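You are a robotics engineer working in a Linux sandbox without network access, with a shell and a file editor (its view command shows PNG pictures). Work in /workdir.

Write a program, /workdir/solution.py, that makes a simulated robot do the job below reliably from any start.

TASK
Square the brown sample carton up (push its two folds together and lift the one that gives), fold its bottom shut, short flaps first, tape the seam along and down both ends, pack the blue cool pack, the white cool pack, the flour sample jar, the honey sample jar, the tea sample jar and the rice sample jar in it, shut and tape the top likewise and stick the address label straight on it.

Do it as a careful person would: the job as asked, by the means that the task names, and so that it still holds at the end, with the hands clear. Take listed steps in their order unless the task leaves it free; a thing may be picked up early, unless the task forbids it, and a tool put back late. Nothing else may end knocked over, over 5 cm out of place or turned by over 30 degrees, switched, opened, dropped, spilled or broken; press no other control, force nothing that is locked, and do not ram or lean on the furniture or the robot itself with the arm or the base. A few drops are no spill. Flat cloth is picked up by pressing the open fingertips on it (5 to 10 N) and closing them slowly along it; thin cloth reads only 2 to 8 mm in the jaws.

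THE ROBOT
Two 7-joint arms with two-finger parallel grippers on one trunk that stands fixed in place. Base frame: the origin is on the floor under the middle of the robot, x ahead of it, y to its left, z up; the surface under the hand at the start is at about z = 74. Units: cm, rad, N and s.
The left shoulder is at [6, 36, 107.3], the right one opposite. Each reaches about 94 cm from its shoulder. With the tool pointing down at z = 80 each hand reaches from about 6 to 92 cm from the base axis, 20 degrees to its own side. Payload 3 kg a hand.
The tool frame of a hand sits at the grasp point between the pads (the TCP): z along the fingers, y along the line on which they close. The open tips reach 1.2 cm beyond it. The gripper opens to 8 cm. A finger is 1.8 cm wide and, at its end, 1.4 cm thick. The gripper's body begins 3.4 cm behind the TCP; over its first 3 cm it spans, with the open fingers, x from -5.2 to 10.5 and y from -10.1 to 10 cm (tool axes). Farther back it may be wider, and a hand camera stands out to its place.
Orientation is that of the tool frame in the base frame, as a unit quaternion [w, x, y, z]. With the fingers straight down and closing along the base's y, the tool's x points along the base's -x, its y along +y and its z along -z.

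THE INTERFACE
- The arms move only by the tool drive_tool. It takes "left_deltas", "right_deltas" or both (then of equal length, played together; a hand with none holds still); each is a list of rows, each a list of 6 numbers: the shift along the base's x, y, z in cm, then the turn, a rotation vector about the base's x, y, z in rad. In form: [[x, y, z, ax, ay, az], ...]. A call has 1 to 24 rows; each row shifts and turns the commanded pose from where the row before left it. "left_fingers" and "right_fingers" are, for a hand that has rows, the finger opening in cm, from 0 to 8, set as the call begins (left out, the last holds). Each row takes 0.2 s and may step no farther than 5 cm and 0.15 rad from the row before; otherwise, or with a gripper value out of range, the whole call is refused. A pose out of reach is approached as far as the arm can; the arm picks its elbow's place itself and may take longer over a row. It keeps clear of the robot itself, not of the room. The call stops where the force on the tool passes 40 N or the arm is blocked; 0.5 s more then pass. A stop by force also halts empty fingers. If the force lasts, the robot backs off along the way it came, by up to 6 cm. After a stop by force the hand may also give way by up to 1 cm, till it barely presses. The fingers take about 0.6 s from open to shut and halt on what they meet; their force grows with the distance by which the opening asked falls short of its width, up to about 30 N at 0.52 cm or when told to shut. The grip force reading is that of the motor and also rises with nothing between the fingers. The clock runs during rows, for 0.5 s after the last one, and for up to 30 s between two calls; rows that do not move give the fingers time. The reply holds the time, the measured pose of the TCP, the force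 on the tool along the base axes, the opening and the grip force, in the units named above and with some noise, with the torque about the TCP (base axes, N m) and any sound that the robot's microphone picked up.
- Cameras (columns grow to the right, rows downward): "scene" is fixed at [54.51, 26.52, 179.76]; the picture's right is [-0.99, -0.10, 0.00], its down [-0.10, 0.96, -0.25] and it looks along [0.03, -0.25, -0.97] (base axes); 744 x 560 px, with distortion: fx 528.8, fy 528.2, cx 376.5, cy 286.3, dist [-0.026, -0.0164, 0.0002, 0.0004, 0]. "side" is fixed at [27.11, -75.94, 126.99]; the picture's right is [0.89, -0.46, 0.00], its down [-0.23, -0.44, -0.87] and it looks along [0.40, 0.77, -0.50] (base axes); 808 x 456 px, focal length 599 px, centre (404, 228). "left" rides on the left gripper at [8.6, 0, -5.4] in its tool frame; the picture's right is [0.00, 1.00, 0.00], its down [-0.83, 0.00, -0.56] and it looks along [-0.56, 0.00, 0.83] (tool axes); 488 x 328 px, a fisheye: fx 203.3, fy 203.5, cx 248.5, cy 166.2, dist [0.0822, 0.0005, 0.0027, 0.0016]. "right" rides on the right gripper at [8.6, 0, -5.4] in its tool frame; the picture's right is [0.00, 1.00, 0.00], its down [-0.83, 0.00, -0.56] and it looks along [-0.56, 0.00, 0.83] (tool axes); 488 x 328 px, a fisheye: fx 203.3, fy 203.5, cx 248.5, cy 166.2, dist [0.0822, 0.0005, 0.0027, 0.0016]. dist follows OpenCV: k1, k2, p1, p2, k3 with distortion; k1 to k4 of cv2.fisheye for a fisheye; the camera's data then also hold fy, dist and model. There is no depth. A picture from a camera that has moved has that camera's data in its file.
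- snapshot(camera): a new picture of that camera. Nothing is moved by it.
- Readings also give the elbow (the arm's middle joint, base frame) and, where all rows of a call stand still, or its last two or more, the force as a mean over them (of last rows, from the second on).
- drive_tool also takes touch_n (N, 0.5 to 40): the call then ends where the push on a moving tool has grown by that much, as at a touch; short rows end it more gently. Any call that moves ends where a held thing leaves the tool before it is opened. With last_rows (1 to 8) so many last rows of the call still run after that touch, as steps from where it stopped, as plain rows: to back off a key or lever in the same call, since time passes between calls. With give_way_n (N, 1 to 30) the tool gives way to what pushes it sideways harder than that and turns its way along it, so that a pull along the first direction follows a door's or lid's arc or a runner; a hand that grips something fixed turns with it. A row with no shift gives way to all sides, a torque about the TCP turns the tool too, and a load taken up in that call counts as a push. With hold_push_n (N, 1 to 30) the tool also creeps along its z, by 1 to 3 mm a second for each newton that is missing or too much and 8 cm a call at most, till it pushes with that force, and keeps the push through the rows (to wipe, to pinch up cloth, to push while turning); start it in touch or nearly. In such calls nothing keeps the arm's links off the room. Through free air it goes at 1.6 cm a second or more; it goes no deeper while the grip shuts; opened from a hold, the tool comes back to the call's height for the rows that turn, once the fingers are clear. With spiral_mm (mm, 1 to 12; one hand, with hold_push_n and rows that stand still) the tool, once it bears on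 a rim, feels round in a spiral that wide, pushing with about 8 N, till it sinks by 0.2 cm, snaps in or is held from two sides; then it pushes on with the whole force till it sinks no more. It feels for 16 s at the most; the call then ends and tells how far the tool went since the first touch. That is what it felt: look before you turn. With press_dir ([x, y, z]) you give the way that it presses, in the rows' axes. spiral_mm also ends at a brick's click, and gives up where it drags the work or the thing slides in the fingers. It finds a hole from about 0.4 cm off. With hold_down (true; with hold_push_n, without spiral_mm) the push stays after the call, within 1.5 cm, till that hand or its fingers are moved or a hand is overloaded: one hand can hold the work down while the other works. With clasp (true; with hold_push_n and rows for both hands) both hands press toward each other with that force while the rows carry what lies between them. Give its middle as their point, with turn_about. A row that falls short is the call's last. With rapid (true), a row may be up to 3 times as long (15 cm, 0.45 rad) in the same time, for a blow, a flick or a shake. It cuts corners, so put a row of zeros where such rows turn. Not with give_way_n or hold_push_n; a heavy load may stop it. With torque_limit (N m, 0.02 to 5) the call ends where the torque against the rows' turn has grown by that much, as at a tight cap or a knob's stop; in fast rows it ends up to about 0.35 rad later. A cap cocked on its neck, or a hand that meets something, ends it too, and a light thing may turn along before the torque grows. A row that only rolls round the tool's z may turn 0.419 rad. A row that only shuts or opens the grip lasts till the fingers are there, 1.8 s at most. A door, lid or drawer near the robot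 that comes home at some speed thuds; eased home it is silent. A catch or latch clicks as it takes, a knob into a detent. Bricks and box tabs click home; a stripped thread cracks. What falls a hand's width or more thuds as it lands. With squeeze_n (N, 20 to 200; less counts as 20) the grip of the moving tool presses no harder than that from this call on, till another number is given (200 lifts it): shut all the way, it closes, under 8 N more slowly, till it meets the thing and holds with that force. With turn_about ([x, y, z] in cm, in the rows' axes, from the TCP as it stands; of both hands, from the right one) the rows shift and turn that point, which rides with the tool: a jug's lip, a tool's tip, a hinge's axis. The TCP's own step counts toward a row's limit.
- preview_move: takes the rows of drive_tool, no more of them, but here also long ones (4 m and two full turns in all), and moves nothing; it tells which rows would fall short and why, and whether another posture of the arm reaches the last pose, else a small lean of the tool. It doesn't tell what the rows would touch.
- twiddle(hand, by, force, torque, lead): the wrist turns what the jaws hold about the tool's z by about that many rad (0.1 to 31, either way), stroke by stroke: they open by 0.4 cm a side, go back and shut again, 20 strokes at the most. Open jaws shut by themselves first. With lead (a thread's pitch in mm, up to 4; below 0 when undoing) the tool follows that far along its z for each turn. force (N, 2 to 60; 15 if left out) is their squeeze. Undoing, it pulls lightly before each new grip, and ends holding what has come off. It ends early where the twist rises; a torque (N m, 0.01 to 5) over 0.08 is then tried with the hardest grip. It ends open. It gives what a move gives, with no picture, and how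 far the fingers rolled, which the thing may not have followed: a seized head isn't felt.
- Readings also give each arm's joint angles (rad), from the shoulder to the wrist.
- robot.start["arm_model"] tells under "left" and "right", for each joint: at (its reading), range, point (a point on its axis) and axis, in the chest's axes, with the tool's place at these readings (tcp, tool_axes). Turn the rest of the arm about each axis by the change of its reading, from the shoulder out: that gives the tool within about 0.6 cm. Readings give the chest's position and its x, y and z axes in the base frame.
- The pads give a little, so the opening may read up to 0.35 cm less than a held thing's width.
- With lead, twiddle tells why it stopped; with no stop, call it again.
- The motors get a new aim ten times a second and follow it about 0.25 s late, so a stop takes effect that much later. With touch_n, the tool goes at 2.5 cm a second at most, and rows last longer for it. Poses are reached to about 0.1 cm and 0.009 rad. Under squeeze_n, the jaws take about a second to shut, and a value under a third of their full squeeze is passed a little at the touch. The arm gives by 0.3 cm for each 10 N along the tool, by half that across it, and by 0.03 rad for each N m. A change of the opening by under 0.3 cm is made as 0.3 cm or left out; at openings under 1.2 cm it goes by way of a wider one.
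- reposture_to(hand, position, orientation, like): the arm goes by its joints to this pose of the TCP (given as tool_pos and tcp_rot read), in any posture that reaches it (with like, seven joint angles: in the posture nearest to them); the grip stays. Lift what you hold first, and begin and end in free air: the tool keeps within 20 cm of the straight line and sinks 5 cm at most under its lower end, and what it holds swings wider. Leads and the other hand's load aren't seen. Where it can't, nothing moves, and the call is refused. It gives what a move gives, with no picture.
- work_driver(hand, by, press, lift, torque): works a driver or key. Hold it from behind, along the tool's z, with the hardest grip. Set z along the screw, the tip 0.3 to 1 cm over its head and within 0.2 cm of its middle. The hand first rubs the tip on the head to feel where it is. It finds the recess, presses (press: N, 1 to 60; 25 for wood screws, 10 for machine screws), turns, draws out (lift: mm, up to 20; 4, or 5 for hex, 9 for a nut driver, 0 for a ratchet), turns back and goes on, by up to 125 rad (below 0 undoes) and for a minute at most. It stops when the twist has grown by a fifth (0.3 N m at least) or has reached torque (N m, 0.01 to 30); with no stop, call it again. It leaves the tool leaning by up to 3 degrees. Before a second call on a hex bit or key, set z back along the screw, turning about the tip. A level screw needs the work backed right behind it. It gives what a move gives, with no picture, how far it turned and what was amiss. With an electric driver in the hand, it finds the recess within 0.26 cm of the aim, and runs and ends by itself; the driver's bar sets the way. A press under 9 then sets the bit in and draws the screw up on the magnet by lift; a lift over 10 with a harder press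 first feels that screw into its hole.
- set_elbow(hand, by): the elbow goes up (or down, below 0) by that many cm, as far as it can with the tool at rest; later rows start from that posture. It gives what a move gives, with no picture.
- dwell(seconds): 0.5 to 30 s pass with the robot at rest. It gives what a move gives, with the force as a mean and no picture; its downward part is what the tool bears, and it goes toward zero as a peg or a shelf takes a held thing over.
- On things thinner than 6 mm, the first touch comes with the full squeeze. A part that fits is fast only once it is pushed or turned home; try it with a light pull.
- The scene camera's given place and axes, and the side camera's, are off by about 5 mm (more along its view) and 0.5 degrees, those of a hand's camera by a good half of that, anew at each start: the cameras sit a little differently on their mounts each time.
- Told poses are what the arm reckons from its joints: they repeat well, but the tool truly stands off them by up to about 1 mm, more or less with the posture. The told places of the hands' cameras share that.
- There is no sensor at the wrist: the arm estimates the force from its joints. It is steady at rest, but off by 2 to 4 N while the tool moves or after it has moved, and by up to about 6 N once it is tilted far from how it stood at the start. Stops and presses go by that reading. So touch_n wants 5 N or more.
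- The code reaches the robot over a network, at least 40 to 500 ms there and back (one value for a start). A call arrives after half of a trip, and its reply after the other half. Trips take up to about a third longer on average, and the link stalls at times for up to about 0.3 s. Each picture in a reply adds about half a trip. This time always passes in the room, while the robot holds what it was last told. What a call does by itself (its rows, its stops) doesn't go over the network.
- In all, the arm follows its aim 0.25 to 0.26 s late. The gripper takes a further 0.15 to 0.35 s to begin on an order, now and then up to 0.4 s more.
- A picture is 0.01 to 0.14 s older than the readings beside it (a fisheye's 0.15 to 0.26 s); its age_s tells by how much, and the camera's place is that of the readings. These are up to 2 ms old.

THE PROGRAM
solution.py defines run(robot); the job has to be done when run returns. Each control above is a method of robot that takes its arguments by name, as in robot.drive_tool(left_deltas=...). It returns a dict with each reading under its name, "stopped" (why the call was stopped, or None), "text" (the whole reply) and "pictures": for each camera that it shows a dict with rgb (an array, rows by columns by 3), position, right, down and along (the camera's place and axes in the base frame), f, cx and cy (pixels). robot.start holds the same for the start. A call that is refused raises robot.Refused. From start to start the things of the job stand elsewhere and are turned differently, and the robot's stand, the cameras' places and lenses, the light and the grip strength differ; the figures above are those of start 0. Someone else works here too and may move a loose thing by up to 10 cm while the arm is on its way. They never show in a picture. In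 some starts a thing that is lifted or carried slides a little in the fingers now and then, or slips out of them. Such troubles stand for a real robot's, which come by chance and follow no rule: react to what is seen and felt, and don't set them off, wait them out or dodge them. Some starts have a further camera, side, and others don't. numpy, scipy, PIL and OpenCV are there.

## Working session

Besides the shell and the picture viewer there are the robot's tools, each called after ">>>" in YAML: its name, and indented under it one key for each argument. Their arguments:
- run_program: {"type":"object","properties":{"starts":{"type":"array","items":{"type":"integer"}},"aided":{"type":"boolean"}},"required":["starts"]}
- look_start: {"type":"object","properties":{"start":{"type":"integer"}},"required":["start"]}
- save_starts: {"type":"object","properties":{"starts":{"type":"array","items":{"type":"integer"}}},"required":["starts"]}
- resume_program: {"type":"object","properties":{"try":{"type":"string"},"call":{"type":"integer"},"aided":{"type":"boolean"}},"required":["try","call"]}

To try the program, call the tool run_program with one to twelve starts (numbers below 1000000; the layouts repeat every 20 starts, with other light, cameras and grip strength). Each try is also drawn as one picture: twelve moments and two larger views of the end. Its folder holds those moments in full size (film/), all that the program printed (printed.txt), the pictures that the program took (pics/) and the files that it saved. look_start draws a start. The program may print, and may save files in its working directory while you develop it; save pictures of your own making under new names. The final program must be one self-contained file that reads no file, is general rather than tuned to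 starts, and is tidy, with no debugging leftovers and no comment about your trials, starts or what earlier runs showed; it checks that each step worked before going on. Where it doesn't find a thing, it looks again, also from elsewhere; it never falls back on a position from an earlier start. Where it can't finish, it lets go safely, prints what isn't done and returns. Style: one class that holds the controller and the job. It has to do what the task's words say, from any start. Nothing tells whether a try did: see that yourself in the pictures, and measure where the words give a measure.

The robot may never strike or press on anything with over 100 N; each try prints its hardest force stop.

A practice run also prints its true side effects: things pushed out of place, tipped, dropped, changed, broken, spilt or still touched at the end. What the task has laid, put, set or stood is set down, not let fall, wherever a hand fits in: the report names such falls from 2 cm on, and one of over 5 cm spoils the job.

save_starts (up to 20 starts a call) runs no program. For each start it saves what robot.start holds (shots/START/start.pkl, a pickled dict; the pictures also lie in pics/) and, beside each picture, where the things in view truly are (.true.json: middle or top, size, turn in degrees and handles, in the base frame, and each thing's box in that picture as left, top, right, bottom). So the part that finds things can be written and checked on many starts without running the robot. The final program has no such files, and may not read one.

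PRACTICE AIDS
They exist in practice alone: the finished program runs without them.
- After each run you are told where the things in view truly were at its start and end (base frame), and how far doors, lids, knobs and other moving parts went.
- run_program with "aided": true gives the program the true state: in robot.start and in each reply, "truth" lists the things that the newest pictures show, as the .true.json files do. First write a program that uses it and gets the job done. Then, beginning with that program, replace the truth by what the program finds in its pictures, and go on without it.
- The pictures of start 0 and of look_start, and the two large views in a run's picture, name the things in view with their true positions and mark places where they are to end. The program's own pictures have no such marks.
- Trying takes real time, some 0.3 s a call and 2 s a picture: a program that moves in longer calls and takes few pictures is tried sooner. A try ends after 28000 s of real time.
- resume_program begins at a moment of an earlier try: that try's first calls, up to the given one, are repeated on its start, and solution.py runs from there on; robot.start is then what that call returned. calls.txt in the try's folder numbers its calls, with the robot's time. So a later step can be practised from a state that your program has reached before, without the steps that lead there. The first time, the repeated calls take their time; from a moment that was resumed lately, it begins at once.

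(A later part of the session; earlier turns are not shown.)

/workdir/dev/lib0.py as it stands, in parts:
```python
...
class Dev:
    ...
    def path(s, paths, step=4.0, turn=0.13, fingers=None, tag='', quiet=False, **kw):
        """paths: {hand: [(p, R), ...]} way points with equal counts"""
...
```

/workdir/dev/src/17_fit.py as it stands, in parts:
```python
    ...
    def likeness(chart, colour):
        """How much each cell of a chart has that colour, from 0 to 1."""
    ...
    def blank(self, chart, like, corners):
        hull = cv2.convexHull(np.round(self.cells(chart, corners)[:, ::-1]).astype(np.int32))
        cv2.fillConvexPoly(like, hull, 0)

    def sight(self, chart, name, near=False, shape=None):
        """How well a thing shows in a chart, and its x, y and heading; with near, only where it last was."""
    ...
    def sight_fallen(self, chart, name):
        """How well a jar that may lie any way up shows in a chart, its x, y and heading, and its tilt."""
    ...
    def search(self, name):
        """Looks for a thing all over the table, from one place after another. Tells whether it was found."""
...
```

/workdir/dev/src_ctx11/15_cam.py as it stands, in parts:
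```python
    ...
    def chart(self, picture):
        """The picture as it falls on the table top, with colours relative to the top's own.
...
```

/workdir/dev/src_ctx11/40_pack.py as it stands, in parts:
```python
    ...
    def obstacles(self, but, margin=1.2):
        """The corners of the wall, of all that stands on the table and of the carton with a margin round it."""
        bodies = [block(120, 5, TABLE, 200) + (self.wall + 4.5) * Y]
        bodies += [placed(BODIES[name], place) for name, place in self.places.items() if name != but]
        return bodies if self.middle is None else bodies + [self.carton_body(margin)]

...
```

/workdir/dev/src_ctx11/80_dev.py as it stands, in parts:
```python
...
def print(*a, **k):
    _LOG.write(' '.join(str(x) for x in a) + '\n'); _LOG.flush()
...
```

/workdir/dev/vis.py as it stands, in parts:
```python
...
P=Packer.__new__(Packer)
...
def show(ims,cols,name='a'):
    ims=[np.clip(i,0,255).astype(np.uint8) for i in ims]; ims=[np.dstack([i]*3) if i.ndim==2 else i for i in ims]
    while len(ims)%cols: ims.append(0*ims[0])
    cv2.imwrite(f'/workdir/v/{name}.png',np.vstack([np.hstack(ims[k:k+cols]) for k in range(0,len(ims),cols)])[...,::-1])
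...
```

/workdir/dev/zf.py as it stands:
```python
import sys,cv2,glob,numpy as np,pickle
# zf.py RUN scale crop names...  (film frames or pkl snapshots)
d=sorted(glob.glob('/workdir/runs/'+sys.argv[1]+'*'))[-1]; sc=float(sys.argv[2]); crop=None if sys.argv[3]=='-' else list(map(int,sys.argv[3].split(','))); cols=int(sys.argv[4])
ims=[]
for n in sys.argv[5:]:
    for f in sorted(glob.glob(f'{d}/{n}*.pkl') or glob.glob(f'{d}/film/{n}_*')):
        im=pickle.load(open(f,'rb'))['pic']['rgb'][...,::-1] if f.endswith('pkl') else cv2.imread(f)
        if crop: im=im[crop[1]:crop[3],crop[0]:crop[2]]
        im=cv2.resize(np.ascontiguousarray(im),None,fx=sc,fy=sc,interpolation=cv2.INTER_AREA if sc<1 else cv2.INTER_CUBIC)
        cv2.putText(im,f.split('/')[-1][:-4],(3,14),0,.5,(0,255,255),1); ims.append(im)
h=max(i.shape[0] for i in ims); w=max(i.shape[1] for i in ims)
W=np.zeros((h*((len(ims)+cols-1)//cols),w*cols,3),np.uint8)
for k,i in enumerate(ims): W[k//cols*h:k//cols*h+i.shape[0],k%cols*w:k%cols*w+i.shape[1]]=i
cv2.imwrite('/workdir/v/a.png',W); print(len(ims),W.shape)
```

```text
truly, at the end (base frame, cm): brown sample carton middle [54.3, -11.0, 79.2], turned 20.0 degrees; address label middle [56.2, -15.0, 84.5], turned -70.0 degrees; red tape gun middle [60.7, -52.0, 76.9], turned 7.0 degrees; brown sample carton left top flap middle [50.0, -21.7, 83.9], turned to 89.9 degrees (shut 90.0, open 0.0); brown sample carton back top flap middle [59.0, -23.1, 84.3], turned to 89.8 degrees (shut 90.0, open 0.0); brown sample carton back wall middle [60.5, -27.2, 79.2], turned to 91.2 degrees (shut 90.0, open 0.0); brown sample carton left wall middle [45.9, -23.3, 79.2], turned to 88.8 degrees (shut 90.0, open 0.0); brown sample carton front top flap middle [55.7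, -15.0, 84.3], turned to 90.1 degrees (shut 90.0, open 0.0); label feeder middle [74.6, 16.5, 77.7], turned -90.0 degrees; brown sample carton right top flap middle [64.8, -16.5, 83.9], turned to 89.9 degrees (shut 90.0, open 0.0); brown sample carton back bottom flap middle [59.0, -23.1, 74.2], turned to 90.0 degrees (shut 90.0, open 0.0)
truly, parts that move: brown sample carton back wall turns from 90 (shut) to 0 (open) degrees: 178 at the start, 45 to 178 on the way, 91.2 at the end; brown sample carton back top flap turns from 90 (shut) to 0 (open) degrees: 0 at the start, -6.6 to 90.3 on the way, 89.8 at the end; brown sample carton right wall turns from 90 (shut) to 0 (open) degrees: 2 at the start, 2 to 135 on the way, 88.8 at the end; brown sample carton back bottom flap turns from 90 (shut) to 0 (open) degrees: 0 at the start, -0.1 to 90.3 on the way, 90 at the end; brown sample carton right bottom flap turns from 90 (shut) to 0 (open) degrees: -0 at the start, -0 to 147.2 on the way, 89.7 at the end; brown sample carton left wall turns from 90 (shut) to 0 (open) degrees: 2 at the start, 2 to 135 on the way, 88.8 at the end; brown sample carton front top flap turns from 90 (shut) to 0 (open) degrees: 0 at the start, -0.5 to 90.3 on the way, 90.1 at the end; brown sample carton front bottom flap turns from 90 (shut) to 0 (open) degrees: 0 at the start, 0 to 90.3 on the way, 90 at the end

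start 133: the program ran to its end; ended at 1347 s after 666 calls; force stops 0; side effects: none; picture: runs/069_start133/film.png
truly, at the start (base frame, cm): brown sample carton middle [52.1, -3.8, 74.2], turned -106.0 degrees; blue cool pack middle [36.4, 37.3, 75.2], turned -161.0 degrees; brown sample carton inside top [47.8, -2.6, 82.8], turned -106.0 degrees; white cool pack middle [48.1, 31.8, 75.2], turned 47.0 degrees; flour sample jar middle [45.3, 15.9, 76.0], turned 37.0 degrees; honey sample jar middle [35.3, 14.3, 76.0], turned 147.0 degrees; tea sample jar middle [54.0, 20.6, 76.0], turned 178.0 degrees; rice sample jar middle [35.6, 24.7, 76.0], turned 118.0 degrees; address label middle [63.4, 23.7, 81.5], turned -68.0 degrees; label feeder middle [65.8, 24.6, 77.7], turned -68.0 degrees; brown sample carton left bottom flap middle [44.4, 2.0, 74.9], turned to 0.0 degrees (shut 90.0, open 0.0); brown sample carton front bottom flap middle [43.1, -1.2, 74.2], turned to 0.0 degrees (shut 90.0, open 0.0); brown sample carton back bottom flap middle [38.4, -17.6, 75.2], turned to 0.0 degrees (shut 90.0, open 0.0); brown sample carton left wall middle [53.1, -0.4, 74.9], turned to 2.0 degrees (shut 90.0, open 0.0); brown sample carton back wall middle [47.5, -20.1, 75.2], turned to 178.0 degrees (shut 90.0, open 0.0); brown sample carton right bottom flap middle [37.8, -21.1, 74.5], turned to -0.0 degrees (shut 90.0, open 0.0)
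truly, at the end (base frame, cm): brown sample carton middle [54.1, -11.1, 79.2], turned 21.0 degrees; address label middle [56.0, -15.0, 84.5], turned -70.0 degrees; red tape gun middle [49.7, -48.5, 76.9], turned 2.0 degrees; brown sample carton left top flap middle [49.8, -22.0, 83.9], turned to 89.8 degrees (shut 90.0, open 0.0); label feeder middle [65.8, 24.6, 77.7], turned -68.0 degrees; brown sample carton back top flap middle [58.7, -23.3, 84.3], turned to 89.7 degrees (shut 90.0, open 0.0); brown sample carton back wall middle [60.2, -27.3, 79.2], turned to 90.1 degrees (shut 90.0, open 0.0); brown sample carton left wall middle [45.8, -23.5, 79.2], turned to 89.9 degrees (shut 90.0, open 0.0); brown sample carton front top flap middle [55.6, -15.1, 84.3], turned to 90.1 degrees (shut 90.0, open 0.0); brown sample carton right top flap middle [64.5, -16.4, 83.9], turned to 89.8 degrees (shut 90.0, open 0.0); brown sample carton back bottom flap middle [58.7, -23.3, 74.2], turned to 90.0 degrees (shut 90.0, open 0.0)
truly, parts that move: brown sample carton left bottom flap turns from 90 (shut) to 0 (open) degrees: 0 at the start, 0 to 146 on the way, 89.7 at the end; brown sample carton front bottom flap turns from 90 (shut) to 0 (open) degrees: 0 at the start, 0 to 90.3 on the way, 90 at the end; brown sample carton back bottom flap turns from 90 (shut) to 0 (open) degrees: 0 at the start, 0 to 90.3 on the way, 90 at the end; brown sample carton left wall turns from 90 (shut) to 0 (open) degrees: 2 at the start, 2 to 133.1 on the way, 89.9 at the end; brown sample carton back wall turns from 90 (shut) to 0 (open) degrees: 178 at the start, 46.9 to 178 on the way, 90.1 at the end; brown sample carton right bottom flap turns from 90 (shut) to 0 (open) degrees: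 -0 at the start, -0 to 146.9 on the way, 89.7 at the end; brown sample carton right top flap turns from 90 (shut) to 0 (open) degrees: -0 at the start, -1.4 to 115.3 on the way, 89.8 at the end; brown sample carton right wall turns from 90 (shut) to 0 (open) degrees: 2 at the start, 2 to 133.1 on the way, 89.9 at the end

start 134: the program ran to its end; ended at 327 s after 185 calls; force stops 0; side effects: none; picture: runs/069_start134/film.png
truly, at the start (base frame, cm): brown sample carton middle [57.4, -4.8, 74.2], turned -75.0 degrees; blue cool pack middle [37.0, 25.8, 75.2], turned 110.0 degrees; brown sample carton inside top [53.1, -5.9, 82.8], turned -75.0 degrees; white cool pack middle [58.1, 35.1, 75.2], turned 52.0 degrees; flour sample jar middle [35.1, 7.3, 76.0], turned -38.0 degrees; honey sample jar middle [51.8, 24.7, 76.0], turned 35.0 degrees; tea sample jar middle [45.0, 16.7, 76.0], turned -22.0 degrees; rice sample jar middle [42.4, 39.9, 76.0], turned -35.0 degrees; address label middle [67.6, 21.3, 81.5], turned -121.0 degrees; brown sample carton left bottom flap middle [47.8, -3.7, 74.9], turned to 0.0 degrees (shut 90.0, open 0.0); brown sample carton front bottom flap middle [48.3, -7.2, 74.2], turned to 0.0 degrees (shut 90.0, open 0.0); brown sample carton left wall middle [56.5, -1.4, 74.9], turned to 2.0 degrees (shut 90.0, open 0.0); brown sample carton left top flap middle [65.2, 0.9, 74.9], turned to 0.0 degrees (shut 90.0, open 0.0); brown sample carton back bottom flap middle [52.7, -23.6, 75.2], turned to 0.0 degrees (shut 90.0, open 0.0); brown sample carton front top flap middle [66.5, -2.4, 74.2], turned to 0.0 degrees (shut 90.0, open 0.0); brown sample carton back wall middle [61.8, -21.2, 75.2], turned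 to 178.0 degrees (shut 90.0, open 0.0)
truly, at the end (base frame, cm): brown sample carton middle [54.2, -10.9, 87.6], turned -160.0 degrees; blue cool pack middle [37.0, 25.8, 75.2], turned 110.0 degrees; brown sample carton inside top [57.2, -19.0, 92.1], turned -160.0 degrees; white cool pack middle [58.1, 35.1, 75.2], turned 52.0 degrees; flour sample jar middle [35.1, 7.3, 76.0], turned -38.0 degrees; honey sample jar middle [51.8, 24.7, 76.0], turned 35.0 degrees; tea sample jar middle [45.0, 16.7, 76.0], turned -22.0 degrees; rice sample jar middle [42.4, 39.9, 76.0], turned -35.0 degrees; address label middle [67.6, 21.3, 81.5], turned -121.0 degrees; brown sample carton front bottom flap middle [55.3, -14.0, 95.5], turned to 49.9 degrees (shut 90.0, open 0.0); brown sample carton left bottom flap middle [64.5, -16.3, 92.5], turned to 88.3 degrees (shut 90.0, open 0.0); brown sample carton right bottom flap middle [49.7, -21.7, 92.4], turned to 89.4 degrees (shut 90.0, open 0.0); brown sample carton back bottom flap middle [58.9, -24.1, 95.5], turned to 50.6 degrees (shut 90.0, open 0.0); brown sample carton right wall middle [45.7, -23.2, 87.6], turned to 89.8 degrees (shut 90.0, open 0.0); brown sample carton left wall middle [68.6, -14.9, 87.6], turned to 89.8 degrees (shut 90.0, open 0.0); brown sample carton front top flap middle [54.2, -10.9, 78.3], turned to 0.9 degrees (shut 90.0, open 0.0)
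truly, parts that move: brown sample carton left bottom flap turns from 90 (shut) to 0 (open) degrees: 0 at the start, 0 to 145.4 on the way, 88.3 at the end; brown sample carton front bottom flap turns from 90 (shut) to 0 (open) degrees: 0 at the start, 0 to 89.5 on the way, 49.9 at the end; brown sample carton left wall turns from 90 (shut) to 0 (open) degrees: 2 at the start, 2 to 133.5 on the way, 89.8 at the end; brown sample carton left top flap turns from 90 (shut) to 0 (open) degrees: 0 at the start, 0 to 0 on the way, -0 at the end; brown sample carton back bottom flap turns from 90 (shut) to 0 (open) degrees: 0 at the start, 0 to 90.2 on the way, 50.6 at the end; brown sample carton front top flap turns from 90 (shut) to 0 (open) degrees: 0 at the start, 0 to 1 on the way, 0.9 at the end; brown sample carton back wall turns from 90 (shut) to 0 (open) degrees: 178 at the start, 46.5 to 178 on the way, 90.2 at the end; brown sample carton right bottom flap turns from 90 (shut) to 0 (open) degrees: -0 at the start, -0 to 147.2 on the way, 89.4 at the end

start 135: the program ran to its end; ended at 1219 s after 615 calls; force stops 0; side effects: none; picture: runs/069_start135/film.png
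truly, at the start (base frame, cm): brown sample carton middle [59.0, -7.8, 74.2], turned -66.0 degrees; blue cool pack middle [56.3, 13.4, 75.2], turned 92.0 degrees; brown sample carton inside top [54.9, -9.6, 82.8], turned -66.0 degrees; white cool pack middle [76.9, 39.1, 75.2], turned 73.0 degrees; flour sample jar middle [61.5, 34.0, 76.0], turned -92.0 degrees; honey sample jar middle [52.6, 30.7, 76.0], turned -69.0 degrees; tea sample jar middle [53.1, 42.2, 76.0], turned 6.0 degrees; rice sample jar middle [61.4, 26.5, 76.0], turned -107.0 degrees; address label middle [73.7, 20.3, 81.5], turned -68.0 degrees; brown sample carton left bottom flap middle [49.4, -8.3, 74.9], turned to 0.0 degrees (shut 90.0, open 0.0); brown sample carton front bottom flap middle [50.5, -11.7, 74.2], turned to 0.0 degrees (shut 90.0, open 0.0); brown sample carton left wall middle [57.6, -4.6, 74.9], turned to 2.0 degrees (shut 90.0, open 0.0); brown sample carton left top flap middle [65.7, -0.9, 74.9], turned to 0.0 degrees (shut 90.0, open 0.0); brown sample carton front top flap middle [67.5, -3.9, 74.2], turned to 0.0 degrees (shut 90.0, open 0.0); brown sample carton back bottom flap middle [57.5, -27.1, 75.2], turned to 0.0 degrees (shut 90.0, open 0.0); brown sample carton back wall middle [66.0, -23.2, 75.2], turned to 178.0 degrees (shut 90.0, open 0.0)
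truly, at the end (base frame, cm): brown sample carton middle [54.9, -12.1, 79.2], turned 20.0 degrees; address label middle [57.0, -16.0, 84.5], turned -70.0 degrees; brown sample carton left top flap middle [50.6, -22.9, 83.9], turned to 89.8 degrees (shut 90.0, open 0.0); brown sample carton back top flap middle [59.6, -24.3, 84.3], turned to 89.7 degrees (shut 90.0, open 0.0); brown sample carton left wall middle [46.5, -24.5, 79.2], turned to 89.4 degrees (shut 90.0, open 0.0); brown sample carton back wall middle [61.1, -28.3, 79.2], turned to 90.6 degrees (shut 90.0, open 0.0); brown sample carton front top flap middle [56.4, -16.1, 84.3], turned to 90.1 degrees (shut 90.0, open 0.0); label feeder middle [76.1, 21.3, 77.7], turned -68.0 degrees; brown sample carton right top flap middle [65.3, -17.5, 83.9], turned to 89.8 degrees (shut 90.0, open 0.0); red tape gun middle [74.5, -43.7, 76.9], turned 14.0 degrees
truly, parts that move: brown sample carton left bottom flap turns from 90 (shut) to 0 (open) degrees: 0 at the start, 0 to 145.9 on the way, 89.7 at the end; brown sample carton front bottom flap turns from 90 (shut) to 0 (open) degrees: 0 at the start, 0 to 90.3 on the way, 90 at the end; brown sample carton left wall turns from 90 (shut) to 0 (open) degrees: 2 at the start, 2 to 133 on the way, 89.4 at the end; brown sample carton left top flap turns from 90 (shut) to 0 (open) degrees: 0 at the start, -1.5 to 116.8 on the way, 89.8 at the end; brown sample carton front top flap turns from 90 (shut) to 0 (open) degrees: 0 at the start, -0.7 to 90.3 on the way, 90.1 at the end; brown sample carton back bottom flap turns from 90 (shut) to 0 (open) degrees: 0 at the start, 0 to 90.3 on the way, 90 at the end; brown sample carton back wall turns from 90 (shut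) to 0 (open) degrees: 178 at the start, 47 to 178 on the way, 90.6 at the end; brown sample carton right bottom flap turns from 90 (shut) to 0 (open) degrees: -0 at the start, -0 to 145.1 on the way, 89.7 at the end

start 136: the program ran to its end; ended at 1366 s after 649 calls; force stops 0; side effects: none; picture: runs/069_start136/film.png
truly, at the start (base frame, cm): brown sample carton middle [50.7, -3.0, 74.2], turned -90.0 degrees; blue cool pack middle [44.0, 32.0, 75.2], turned -87.0 degrees; brown sample carton inside top [46.2, -3.0, 82.8], turned -90.0 degrees; white cool pack middle [68.6, 33.2, 75.2], turned 117.0 degrees; flour sample jar middle [38.9, 22.6, 76.0], turned -129.0 degrees; honey sample jar middle [50.1, 41.0, 76.0], turned -67.0 degrees; tea sample jar middle [53.5, 30.8, 76.0], turned 73.0 degrees; rice sample jar middle [58.3, 21.3, 76.0], turned 30.0 degrees; address label middle [67.0, 21.5, 81.5], turned -90.0 degrees; brown sample carton left top flap middle [59.7, 0.5, 74.9], turned to 0.0 degrees (shut 90.0, open 0.0); brown sample carton front top flap middle [60.1, -3.0, 74.2], turned to 0.0 degrees (shut 90.0, open 0.0); brown sample carton left wall middle [50.7, 0.5, 74.9], turned to 2.0 degrees (shut 90.0, open 0.0); brown sample carton back top flap middle [60.1, -20.0, 75.2], turned to 0.0 degrees (shut 90.0, open 0.0); label feeder middle [69.6, 21.5, 77.7], turned -90.0 degrees; brown sample carton left bottom flap middle [41.7, 0.5, 74.9], turned to 0.0 degrees (shut 90.0, open 0.0); brown sample carton back wall middle [50.7, -20.0, 75.2], turned to 178.0 degrees (shut 90.0, open 0.0)
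truly, at the end (base frame, cm): brown sample carton middle [54.1, -10.9, 79.2], turned 21.0 degrees; address label middle [55.6, -15.0, 84.5], turned -70.0 degrees; red tape gun middle [55.7, -46.7, 76.9], turned 8.0 degrees; brown sample carton left top flap middle [49.8, -21.9, 83.9], turned to 89.8 degrees (shut 90.0, open 0.0); brown sample carton back top flap middle [58.7, -23.2, 84.3], turned to 89.7 degrees (shut 90.0, open 0.0); brown sample carton back wall middle [60.2, -27.2, 79.2], turned to 89.8 degrees (shut 90.0, open 0.0); brown sample carton left wall middle [45.8, -23.4, 79.2], turned to 90.2 degrees (shut 90.0, open 0.0); label feeder middle [69.6, 21.5, 77.7], turned -90.0 degrees; brown sample carton front top flap middle [55.6, -15.0, 84.3], turned to 90.1 degrees (shut 90.0, open 0.0); brown sample carton right top flap middle [64.5, -16.3, 83.9], turned to 89.8 degrees (shut 90.0, open 0.0)
truly, parts that move: brown sample carton left top flap turns from 90 (shut) to 0 (open) degrees: 0 at the start, -1.4 to 116.2 on the way, 89.8 at the end; brown sample carton front top flap turns from 90 (shut) to 0 (open) degrees: 0 at the start, -0.9 to 90.3 on the way, 90.1 at the end; brown sample carton left wall turns from 90 (shut) to 0 (open) degrees: 2 at the start, 2 to 135 on the way, 90.2 at the end; brown sample carton back top flap turns from 90 (shut) to 0 (open) degrees: 0 at the start, -6.1 to 90.3 on the way, 89.7 at the end; brown sample carton left bottom flap turns from 90 (shut) to 0 (open) degrees: 0 at the start, 0 to 145.8 on the way, 89.7 at the end; brown sample carton back wall turns from 90 (shut) to 0 (open) degrees: 178 at the start, 45 to 178 on the way, 89.8 at the end; brown sample carton right wall turns from 90 (shut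) to 0 (open) degrees: 2 at the start, 2 to 135 on the way, 90.2 at the end; brown sample carton right bottom flap turns from 90 (shut) to 0 (open) degrees: -0 at the start, -0 to 147.2 on the way, 89.7 at the end

start 138: the program ran to its end; ended at 1300 s after 628 calls; force stops 0; side effects: none; picture: runs/069_start138/film.png
truly, at the start (base frame, cm): brown sample carton middle [54.0, 1.5, 74.2], turned -90.0 degrees; blue cool pack middle [55.8, 45.3, 75.2], turned 100.0 degrees; brown sample carton inside top [49.5, 1.5, 82.8], turned -90.0 degrees; white cool pack middle [66.5, 38.8, 75.2], turned -70.0 degrees; flour sample jar middle [40.4, 43.5, 76.0], turned 132.0 degrees; honey sample jar middle [41.1, 29.5, 76.0], turned -165.0 degrees; tea sample jar middle [51.6, 30.5, 76.0], turned 155.0 degrees; rice sample jar middle [40.8, 17.5, 76.0], turned -67.0 degrees; address label middle [67.0, 26.5, 81.5], turned -90.0 degrees; brown sample carton front bottom flap middle [44.6, 1.5, 74.2], turned to 0.0 degrees (shut 90.0, open 0.0); brown sample carton left bottom flap middle [45.0, 5.0, 74.9], turned to 0.0 degrees (shut 90.0, open 0.0); brown sample carton back bottom flap middle [44.6, -15.5, 75.2], turned to 0.0 degrees (shut 90.0, open 0.0); brown sample carton left wall middle [54.0, 5.0, 74.9], turned to 2.0 degrees (shut 90.0, open 0.0); brown sample carton back wall middle [54.0, -15.5, 75.2], turned to 178.0 degrees (shut 90.0, open 0.0); brown sample carton right bottom flap middle [45.0, -19.0, 74.5], turned to -0.0 degrees (shut 90.0, open 0.0); brown sample carton right wall middle [54.0, -19.0, 74.5], turned to 2.0 degrees (shut 90.0, open 0.0)
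truly, at the end (base frame, cm): brown sample carton middle [54.1, -10.8, 79.2], turned 20.0 degrees; address label middle [56.2, -15.2, 84.5], turned -70.0 degrees; red tape gun middle [55.9, -42.0, 76.9], turned 8.0 degrees; brown sample carton left top flap middle [49.7, -21.6, 83.9], turned to 89.9 degrees (shut 90.0, open 0.0); brown sample carton back top flap middle [58.6, -23.1, 84.3], turned to 89.8 degrees (shut 90.0, open 0.0); brown sample carton back wall middle [60.1, -27.1, 79.2], turned to 90.3 degrees (shut 90.0, open 0.0); label feeder middle [69.6, 26.5, 77.7], turned -90.0 degrees; brown sample carton left wall middle [45.7, -23.1, 79.2], turned to 89.7 degrees (shut 90.0, open 0.0); brown sample carton front top flap middle [55.6, -14.9, 84.3], turned to 90.1 degrees (shut 90.0, open 0.0); brown sample carton right top flap middle [64.5, -16.3, 83.9], turned to 89.9 degrees (shut 90.0, open 0.0)
truly, parts that move: brown sample carton front bottom flap turns from 90 (shut) to 0 (open) degrees: 0 at the start, 0 to 90.3 on the way, 90 at the end; brown sample carton left bottom flap turns from 90 (shut) to 0 (open) degrees: 0 at the start, 0 to 144.5 on the way, 89.7 at the end; brown sample carton back bottom flap turns from 90 (shut) to 0 (open) degrees: 0 at the start, -0.2 to 90.3 on the way, 90 at the end; brown sample carton left wall turns from 90 (shut) to 0 (open) degrees: 2 at the start, 2 to 135 on the way, 89.7 at the end; brown sample carton back wall turns from 90 (shut) to 0 (open) degrees: 178 at the start, 45 to 178 on the way, 90.3 at the end; brown sample carton right bottom flap turns from 90 (shut) to 0 (open) degrees: -0 at the start, -0 to 145.9 on the way, 89.7 at the end; brown sample carton right wall turns from 90 (shut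) to 0 (open) degrees: 2 at the start, 2 to 135 on the way, 89.7 at the end; brown sample carton left top flap turns from 90 (shut) to 0 (open) degrees: 0 at the start, -1.5 to 116.2 on the way, 89.9 at the end
```

```bash
cd /workdir/dev; ./sm 12 'stopped|leant|thud|TROUBLE|Error|Mishap|elb-|elb0|note mount' 14
```

```text
## 069_start120 last rub maxoff 0.5
   survey  note mount [ 0.24 0.07 -0. ]
## 069_start122 last rub maxoff 0.4
   survey  note mount [-0.13 0.05 0. ]
   tape    note gauge [-0.01 -1.9  -0.34] -0.1360048104274511
   [388] 776s tea L[54.1,22.1,78.1] F[5,0,1] w4.3g42 | stopped in row 8 (left hand): the force on the tool changed by as much as was asked
   Mishap: the tea jar was not found
   Mishap: the tea jar was not found
   Mishap: the tea jar was not found
   Mishap: the tea jar was not found
   Mishap: the tea jar was not found
## 069_start124 last rub maxoff 0.9
   survey  note mount [ 0.06 0.09 -0. ]
   [205] 429s tape R[27.6,-27.0,102.6] F[-1,2,-4] w2.4g24 G[-4.3,1.3,0.1]t90 | the right upper arm leant on something,up to 6 N
## 069_start125 last rub maxoff 0.3
   survey  note mount [-0.2 0.19 0. ]
## 069_start126 last label maxoff 0.5
   survey  note mount [-0.41 -0.21 0. ]
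   [599] 1318s label L[30.7,13.3,99.2] F[0,0,-1] w1.5 elb0.4 !q4:2.94 ft=90 kt=90 lt=90 rt=90 | the left forearm leant on something,up to 125 N | hardest press of base,trunk
   Mishap: stopped in row 10 (left hand): the arm was blocked (forearm on something outside)
   [600] 1321s label L[30.7,13.3,99.2] F[-1,0,-1] w1.5 elb0.6 !q4:2.94 R[51.4,-4.9,86.0] F[-1,0,-1] w0.0g20 ft=90 kt=90 lt=90 rt=90 | hardest press of base,trunk or arm so f
   [603] 1326s label L[30.7,13.3,99.2] F[-1,0,-1] w2.5 elb0.5 !q4:2.94 ft=90 kt=90 lt=90 rt=90 | hardest press of base,trunk or arm so far: 43 N
   [604] 1328s label L[30.0,13.1,100.0] F[-1,1,0] w2.5 elb-0.1 !q4:2.94 ft=90 kt=90 lt=90 rt=90 | the left forearm leant on something,up to 21 N | hardest press of base,trun
   Mishap: stopped in row 2 (left hand): the arm was blocked (forearm on something outside)
   [605] 1331s label L[30.0,13.1,100.0] F[-1,1,0] w2.5 elb-0.1 !q4:2.94 R[52.5,-4.5,88.8] F[0,1,0] w2.5 ft=90 kt=90 lt=90 rt=90 | the left forearm leant on something,up to 5
   [606] 1332s label R[52.5,-4.5,88.8] F[0,1,0] w2.5 ft=90 kt=90 lt=90 rt=90 | the left forearm leant on something,up to 5 N | hardest press of base,trunk or arm so far: 43 
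   [607] 1334s label R[53.5,-4.2,91.6] F[-2,-2,0] w2.5 ft=90 kt=90 lt=90 rt=90 | the left forearm leant on something,up to 5 N | hardest press of base,trunk or arm so far: 4
   [608] 1335s label L[30.0,13.1,100.0] F[-1,1,0] w2.5 elb-0.1 !q4:2.94 ft=90 kt=90 lt=90 rt=90 | the left forearm leant on something,up to 5 N | hardest press of base,trunk
   [609] 1337s label L[29.3,11.7,100.2] F[-1,2,-1] w2.5 elb1.2 !q4:2.91 ft=90 kt=90 lt=90 rt=90 | the left forearm leant on something,up to 85 N | hardest press of base,trun
   Mishap: stopped in row 2 (left hand): the arm was blocked (forearm on something outside)
   [614] 1346s label L[28.3,11.4,101.4] F[-1,1,-2] w2.5 elb0.5 !q4:2.90 ft=90 kt=90 lt=90 rt=90 | the left upper arm leant on something,up to 21 N | hardest press of base,tr
## 069_start129 last rub maxoff 0.5
   survey  note mount [-0.25 -0.45 -0. ]
## 069_start132 last rub maxoff 0.4
   survey  note mount [-0.19 0.03 0. ]
## 069_start133 last rub maxoff 0.3
   survey  note mount [ 0.08 0.08 -0. ]
   tape    note gauge [-0.03  9.78 -0.05] -0.259557675508132
   tape    note gauge [-0.02  9.85  0.04] -0.3383076151447483
   tape    note gauge [-0.03  9.29 -0.13] -0.3131936930169269
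   tape2    note gauge [-0.08 10.63 -0.07] -0.1221081069891986
   Mishap: the tape gun has turned in the fingers
   tape2    note gauge [0.04 9.77 0.45] -0.21463691215957892
   tape2    note gauge [0.03 9.05 0.3 ] -0.32979488021526226
   tape2    note gauge [0.04 9.63 0.49] -0.2770459934215811
## 069_start134 last tape maxoff 0.2
   survey  note mount [-0.34 0.18 0. ]
   Mishap: the tape gun has slipped
   Mishap: 8.01 is not a number from 0 to 8
   Mishap: 8.01 is not a number from 0 to 8
   Mishap: 8.01 is not a number from 0 to 8
   Mishap: 8.01 is not a number from 0 to 8
   Mishap: 8.01 is not a number from 0 to 8
   TROUBLE 8.01 is not a number from 0 to 8
   Mishap: 8.01 is not a number from 0 to 8
   Mishap: 8.01 is not a number from 0 to 8
   Mishap: 8.01 is not a number from 0 to 8
   Mishap: 8.01 is not a number from 0 to 8
   Mishap: 8.01 is not a number from 0 to 8
   Mishap: 8.01 is not a number from 0 to 8
## 069_start135 last rub maxoff 0.5
   survey  note mount [-0.14 0.02 0. ]
   tape    note gauge [-0.02  7.97 -0.15] -0.3514378973132206
   tape    note gauge [-0.02  7.83 -0.25] -0.33481498509006447
   tape    note gauge [0.02 6.26 0.55] -0.3796163040683824
   tape2    note gauge [-0.01  2.11 -0.18] -0.16803963897565968
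   tape2    note gauge [-0.    2.37 -0.1 ] -0.1579484256797867
## 069_start136 last rub maxoff 0.5
   survey  note mount [-0.05 -0.07 0. ]
   Mishap: the tape gun has slipped
## 069_start138 last rub maxoff 0.3
   survey  note mount [-0.15 -0.17 0. ]
```

```bash
cd /workdir/dev; ./lq 069_start122 tea 150 | head -64 | grep -v "spot rice"
```

```text
== tea at call 368 qL [ 0.9  0.5  0.   1.3 -0.   1.3 -2.2] qR [-0.3 -0.4 -0.   2.4 -0.   1.1 -0.3]
369 L[76.9,6.0,106.0] F[3,0,1] w8.0 R[48.0,-48.0,110.0] F[-1,0,0] w8.0
370 L[77.9,5.4,95.1] F[2,1,0] w8.0
   note spot tea jar 0.45 [78.8  5.1 34.7] None err [0.2 0.  0. ] 
372 L[77.8,5.4,106.0] F[3,1,-1] w8.0
373 L[74.0,5.4,108.0] F[3,-1,0] w8.0 R[48.0,-48.0,110.0] F[0,-1,1] w8.0
374 L[74.0,5.4,108.1] F[3,-1,0] w8.0
   note spot tea jar 0.66 [78.9  5.   0. ] 0 err [ 0.3 -0.1  0. ] 
376 L[76.8,5.8,106.0] F[3,0,1] w8.0 R[48.0,-48.0,110.0] F[-1,0,-1] w8.0
377 L[78.9,5.1,95.0] F[2,-2,1] w8.0
   note spot tea jar 0.48 [ 78.8   5.4 252. ] 90 err [0.2 0.3 0. ] 
   note grasp 1.11 [78.83  5.44 76.4 ] 252.0 7.4
379 L[78.7,5.2,102.3] F[1,-1,1] w8.0 | left hand out of reach,approached as far as the arm can: row 3 (row 3: the arm is stretched; short by 3.7 cm an
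380 L[76.9,6.2,106.0] F[2,0,-1] w8.0 R[48.0,-48.0,110.0] F[-1,-1,0] w8.0
381 L[78.9,5.4,82.0] F[3,-1,0] w7.4
382 L[78.9,5.5,76.4] F[2,0,1] w7.4
383 L[78.9,5.5,76.4] F[3,0,1] w4.3g42
384 L[78.8,5.5,79.4] F[1,1,0] w4.3g42
385 L[78.8,5.5,103.1] F[1,-1,0] w4.3g42 | left hand out of reach,approached as far as the arm can: row 7 (row 7: the arm is stretched; short by 2.9 cm
386 L[54.1,22.2,106.0] F[2,1,-1] w4.3g42 R[48.0,-48.0,110.0] F[0,-1,-1] w8.0
387 L[54.1,22.2,79.6] F[5,0,1] w4.3g42
388 L[54.1,22.1,78.1] F[5,0,1] w4.3g42 | stopped in row 8 (left hand): the force on the tool changed by as much as was asked
   MOVED tea jar [78.6  5.1 76. ] -> [56.  21.5 76.3] yaw -148.0 tilt 87
389 L[54.1,22.2,78.1] F[5,0,1] w7.4
390 L[54.1,22.3,106.1] F[4,0,-1] w7.4
391 L[50.1,22.2,106.0] F[2,1,0] w7.4 R[48.0,-48.0,110.0] F[-1,-1,-1] w8.0
392 L[50.0,22.2,104.1] F[3,0,0] w8.0
   note spot tea jar 0.56 [42.4 19.   0. ] 180 err [-13.6  -2.5   0. ] BAD
394 L[50.0,22.2,105.9] F[4,-1,1] w8.0
395 L[38.3,18.9,106.0] F[1,0,-1] w8.0 R[48.0,-48.0,110.0] F[0,-1,0] w8.0
396 L[38.4,19.0,104.1] F[2,-2,1] w8.0
   note spot tea jar 0.47 [ 55.8  21.5 312. ] 90 err [-0.2 -0.   0. ] 
398 L[38.4,19.0,106.1] F[2,-1,-1] w8.0
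399 L[51.9,21.5,106.0] F[4,-1,-1] w8.0 R[48.0,-48.0,110.0] F[0,0,0] w8.0
400 L[51.8,21.4,104.0] F[2,-1,1] w8.0
   note spot tea jar 0.55 [42.5 18.4  0. ] 180 err [-13.5  -3.1   0. ] BAD
402 L[51.8,21.4,106.0] F[1,0,-2] w8.0
403 L[38.4,18.4,106.0] F[2,-1,-1] w8.0 R[48.0,-48.0,110.0] F[1,0,0] w8.0
404 L[38.5,18.4,103.9] F[2,0,0] w8.0
   note spot tea jar 0.49 [ 55.8  21.6 312. ] 90 err [-0.2  0.1  0. ] 
Mishap: the tea jar was not found
406 L[38.5,18.4,103.9] F[2,0,0] w8.0 R[48.0,-48.0,110.0] F[0,-1,0] w8.0
407 R[48.0,-48.0,110.0] F[0,-1,0] w8.0
408 R[48.0,-48.0,112.9] F[0,-2,-2] w8.0
409 L[38.5,18.4,103.9] F[2,0,0] w8.0
410 L[38.5,18.4,107.0] F[3,-1,0] w8.0
411 R[48.0,-48.0,113.0] F[0,-1,-2] w8.0
412 L[38.5,18.4,107.0] F[3,-1,1] w8.0
413 L[38.5,18.4,110.0] F[4,1,0] w8.0 R[48.0,-48.0,112.9] F[0,-1,-1] w8.0
414 L[38.5,18.4,110.0] F[3,0,0] w8.0 R[48.0,-48.0,110.1] F[-1,0,0] w8.0
415 L[48.1,28.0,110.0] F[2,-1,0] w8.0 R[48.1,-48.0,110.0] F[-1,0,-2] w8.0
416 L[48.0,28.0,110.0] F[1,-2,0] w8.0 R[38.0,-25.8,117.0] F[0,-1,-1] w8.0
417 R[38.0,-25.8,117.0] F[0,-1,-1] w8.0
419 L[48.0,28.0,110.0] F[2,-2,0] w8.0 R[70.0,-14.2,117.0] F[0,-1,0] w8.0
420 R[69.9,-14.2,117.1] F[0,-1,-1] w8.0
   note carton 0.4 [-0.08  0.37 -1.65] true [-0.1 -0.1  0. ]
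422 L[48.0,28.0,110.0] F[2,1,0] w8.0 R[48.0,-48.0,110.0] F[0,-1,-1] w8.0
423 L[49.4,-20.0,108.0] F[3,-1,-1] w8.0 R[48.0,-48.0,110.0] F[2,-1,-1] w8.0
424 L[49.4,-20.0,108.0] F[3,0,-1] w8.0
   note inside 0.0
426 L[51.9,21.6,108.0] F[1,-1,1] w8.0 R[48.0,-48.0,110.0] F[0,0,0] w8.0
427 L[51.8,21.6,108.0] F[1,-1,0] w8.0
```

```bash
cd /workdir/dev; ./lq 069_start122 tea 150 | grep "inside\|Mishap" | tr '\n' ';'; echo; ./lq 069_start126 label 130 | sed -n '14,34p'
```

```text
Mishap: the tea jar was not found;   note inside 0.0;Mishap: the tea jar was not found;   note inside 0.0;Mishap: the tea jar was not found;   note inside 0.0;Mishap: the tea jar was not found;   note inside 0.0;Mishap: the tea jar was not found;   note inside 10.0;
571 L[58.6,14.7,106.0] F[-1,-1,0] w8.0
572 L[51.2,14.9,105.9] F[0,-1,2] w8.0 R[48.0,-48.0,110.0] F[-1,-1,-2] w8.0
573 L[47.3,15.0,97.3] F[0,0,0] w8.0 R[48.0,-48.0,110.0] F[0,-1,1] w8.0
574 L[48.8,15.0,84.2] F[0,2,0] w4.0
575 L[51.2,15.0,83.7] F[1,0,-1] w4.0
576 L[51.2,15.0,84.0] F[-2,0,4] w0.0g26
   MOVED label [56.3 14.7 81.6] -> [55.9 14.7 83.4] yaw -92.0 tilt 19
577 L[50.1,15.0,85.7] F[0,0,-1] w0.0g26
   MOVED label [55.9 14.7 83.4] -> [49.6 14.8 96.1] yaw -92.0 tilt 49
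578 L[45.2,15.2,100.7] F[1,-2,-2] w0.0g26
   MOVED label [49.6 14.8 96.1] -> [ 49.7  14.9 101.6] yaw -92.0 tilt 49
579 L[45.2,15.3,106.1] F[1,0,-2] w0.0g26
   MOVED label [ 49.7  14.9 101.6] -> [ 43.4  14.7 103.6] yaw -90.0 tilt 89
580 L[43.4,14.8,110.0] F[0,-2,1] w0.0g26 R[48.0,-48.0,110.0] F[0,1,-2] w8.0
581 L[43.4,14.8,110.0] F[0,-2,1] w0.0g26
   note spot label 0.26 [54.7 15.  -2.3] None err [12.1  0.3 -2.3] 
583 L[43.4,14.8,110.0] F[0,-2,1] w0.0g26
   MOVED label [ 43.4  14.7 103.6] -> [ 48.1  28.1 103.6] yaw 0.0 tilt 90
584 L[48.0,28.0,110.1] F[-1,-2,2] w0.0g26 R[48.0,-48.0,110.0] F[1,1,-2] w8.0
   MOVED label [ 48.1  28.1 103.6] -> [50.3 -5.5 96.4] yaw -70.0 tilt 55
585 L[46.4,-6.8,101.4] F[0,1,-1] w0.0g26 R[48.0,-48.0,110.0] F[1,-1,0] w8.0
```

```bash
cd /workdir/dev; ls ../runs/069_start122/ | grep tea | head -8; python3 zf.py 069_start122 1.3 - 2 371_tea 378_tea 393_tea 397_tea
```

```text
371_tea_left.pkl
375_tea_left.pkl
378_tea_left.pkl
393_tea_left.pkl
397_tea_left.pkl
401_tea_left.pkl
405_tea_left.pkl
418_tea_right.pkl
4 (852, 1268, 3)
```

View /workdir/v/a.png

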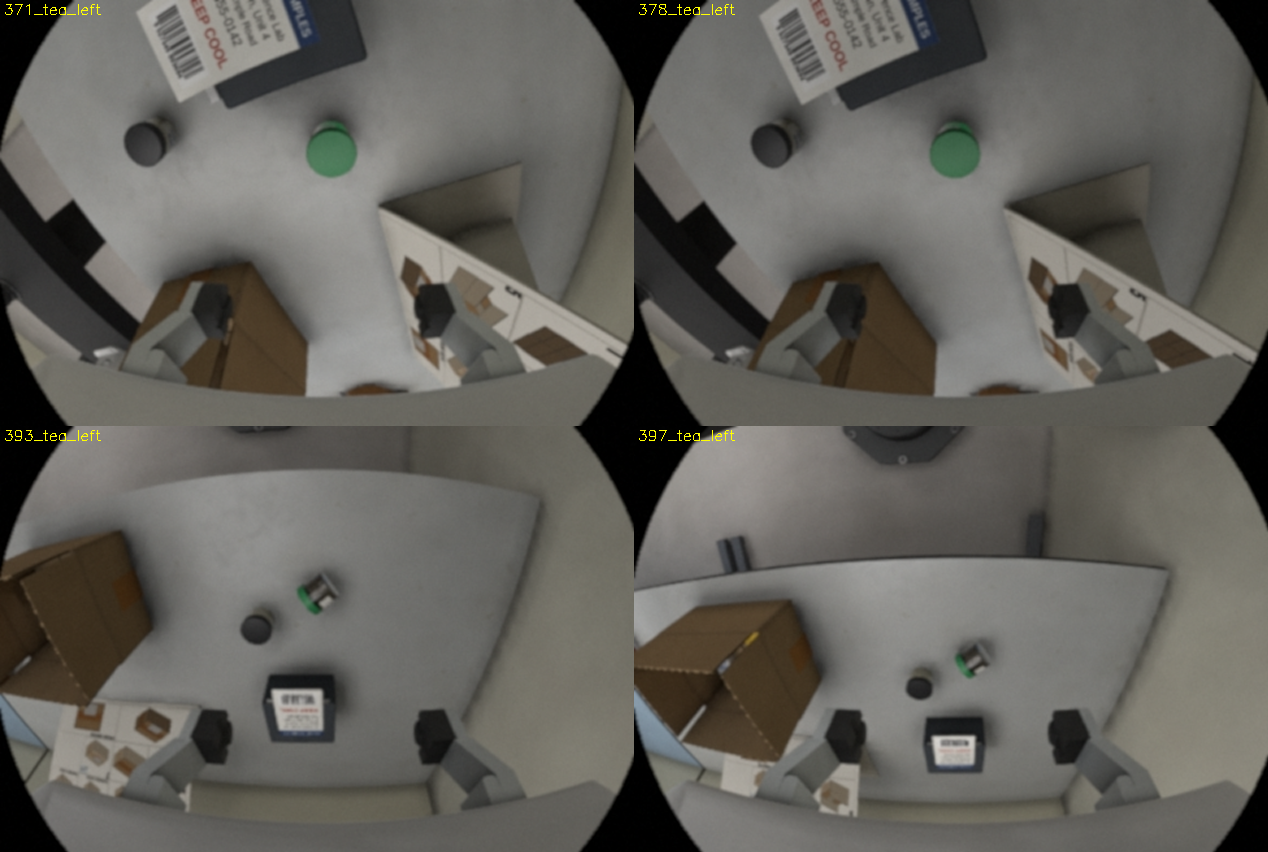

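```bash
cd /workdir/dev; cat vis.py | head -40; cat > /tmp/d1.py <<'E'
import sys; sys.path.insert(0,'/workdir/dev')
from vis import *
E
```

```text
import glob,pickle,json,numpy as np,cv2,time
exec(''.join(open(f).read() for f in sorted(glob.glob('/workdir/dev/src/*.py')) if int(f.split('/')[-1][:2])<80))
np.set_printoptions(precision=2,suppress=True,linewidth=200)
P=Packer.__new__(Packer)
def shot(i):
    st=pickle.load(open(f'/workdir/shots/{i}/start.pkl','rb')); T={}
    for f in glob.glob(f'/workdir/shots/{i}/pics/*.true.json'):
        for t in json.load(open(f))['things']: T[t['name']]=t
    return st['pictures'],T
def show(ims,cols,name='a'):
    ims=[np.clip(i,0,255).astype(np.uint8) for i in ims]; ims=[np.dstack([i]*3) if i.ndim==2 else i for i in ims]
    while len(ims)%cols: ims.append(0*ims[0])
    cv2.imwrite(f'/workdir/v/{name}.png',np.vstack([np.hstack(ims[k:k+cols]) for k in range(0,len(ims),cols)])[...,::-1])
def pk(run):
    out=[pickle.load(open(f,'rb')) for f in sorted(glob.glob(f'/workdir/runs/{run}/[0-9]*.pkl'))]; T={}
    for d in out:
        for t in d['truth'] or []: T[t['name']]=t
    return out,T
def cim(ch,sc=.5): return cv2.resize((ch['rgb']*150*ch['seen'][...,None])[::-1,::-1].astype(np.float32),None,fx=sc,fy=sc,interpolation=cv2.INTER_AREA)
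```

```bash
cd /workdir/dev; cat > /tmp/d1.py <<'E'
import sys; sys.path.insert(0,'/workdir/dev')
from vis import *
ims=[]
for n,c in ((371,(78.6,5)),(378,(78.6,5)),(393,(50,20)),(397,(50,20))):
    d=pickle.load(open(f'/workdir/runs/069_start122/{n}_tea_left.pkl','rb'))
    P.edge,P.wall=d['table']; P.back=95; P.places=d['places']; P.middle,P.yaw,P.level=d['box']; P.fallen={}
    ch=P.chart(d['pic']); i,j=int((c[0]-14)/.2),int((c[1]+84)/.2); s=np.s_[i-90:i+90,j-90:j+90]
    g=P.likeness(ch,'green'); a=P.likeness(ch,'any')
    print(n,P.sight(ch,'tea sample jar'),P.sight_fallen(ch,'tea sample jar'))
    if n==371:
        px=ch['rgb'][g>.2]; print(len(px),np.median(px,0),np.median(px/px.mean(1,keepdims=True)-1,0),np.median(g[g>.2]))
    for b in P.obstacles('tea sample jar',.5)[1:]: P.blank(ch,g,b); P.blank(ch,a,b)
    ims+=[cv2.resize(x[s][::-1,::-1].astype(np.float32),None,fx=1.4,fy=1.4) for x in (ch['rgb']*150,g*255,a*255)]
show(ims,6)
E
python3 /tmp/d1.py
```

```text
371 (np.float64(0.4549638574773615), array([78.81,  5.27, 20.15])) (0.46183693408966064, array([ 78.94,   5.66, 252.  ]), 90)
586 [0.55 0.86 0.66] [-0.2   0.25 -0.05] 0.5527152
378 (np.float64(0.4556323635962702), array([78.81,  5.33, 14.44])) (0.4841558337211609, array([ 78.83,   5.64, 252.  ]), 90)
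393 (np.float64(0.24393351694171347), array([55.61, 21.24, 30.93])) (0.5570184588432312, array([42.72,  8.63,  0.  ]), 180)
397 (np.float64(0.22834394194863059), array([55.31, 21.08, 13.41])) (0.47328126430511475, array([ 55.81,  21.45, 312.  ]), 90)
```

View /workdir/v/a.png

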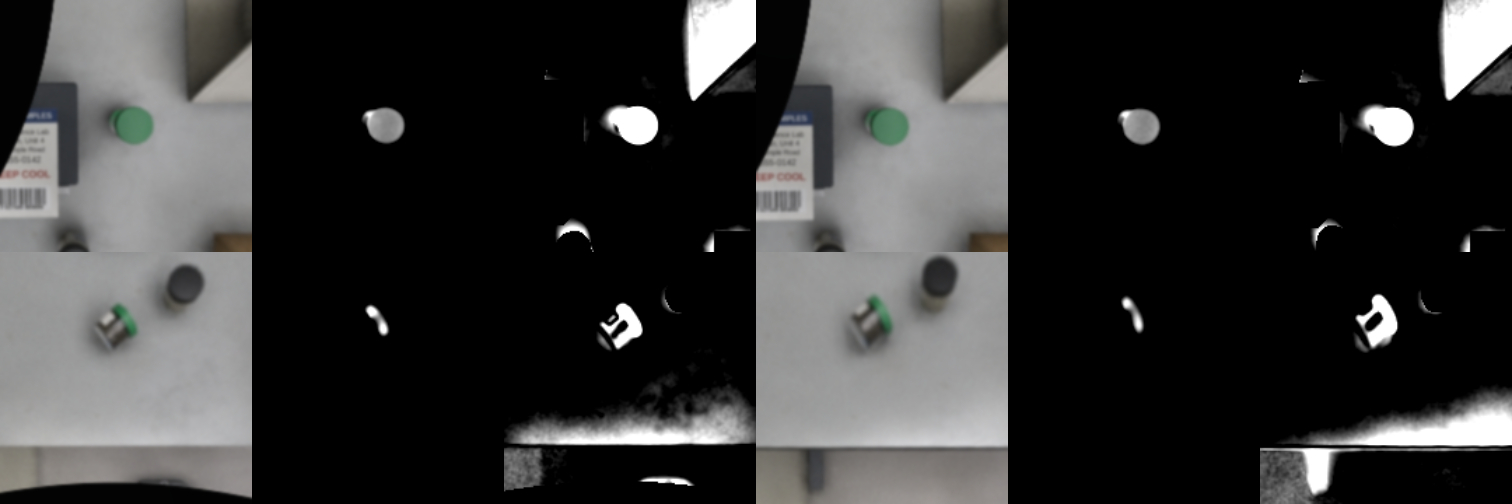

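```bash
cd /workdir/dev; nproc; cat > /tmp/idx.py <<'E'
import glob,pickle,numpy as np,re
out=[]
for f in sorted(glob.glob('/workdir/runs/0[56]*/[0-9]*_left.pkl')):
    if not re.search('_(survey|blue|white|flour|honey|tea|rice)_',f): continue
    d=pickle.load(open(f,'rb'))
    if 'table' not in d or not d['truth']: continue
    T={t['name']:(t['centre'],t.get('tilt',0),t['yaw']) for t in d['truth'] if 'jar' in t['name'] or 'pack' in t['name']}
    out.append((f,T,d['read']['left_tool_pos'],d['read']['left_gripper_width']))
pickle.dump(out,open('/tmp/idx.pkl','wb')); print(len(out))
for f,T,p,w in out:
    o={n[:4]:t[1] for n,t in T.items() if t[1]>20 and t[0][1]>-5 and t[0][2]<78}
    if o and '069_start122' not in f: print(f[14:-9],o,end='; ')
E
python3 /tmp/idx.py | cut -c1-2500; grep -ho "^\[[0-9]*\] [0-9]*s [a-z0-9]* L\[[^ ]* .*elb[-0-9.]*" ../runs/06[89]*/log.txt | awk '{match($0,/elb[-0-9.]*/); print $3, substr($0,RSTART+3,RLENGTH-3)}' | sort -k1,1 -k2,2n | awk '{a[$1]=a[$1]" "$2} END{for(k in a) print k, substr(a[k],1,80)}'
```

```text
2
717
survey  2.1 2.2 2.2 2.3 2.3 2.3 2.3 2.4 2.4 2.4 2.4 2.4 2.4 2.4 2.4 2.4 2.4 2.4 2.4 2.4
giveup  1.4 1.4 2.0 2.1
label  -0.1 -0.1 -0.1 0.4 0.4 0.4 0.5 0.5 0.5 0.5 0.6 1.2 1.2 1.2 1.4 1.4 1.9 1.9 1.9
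```

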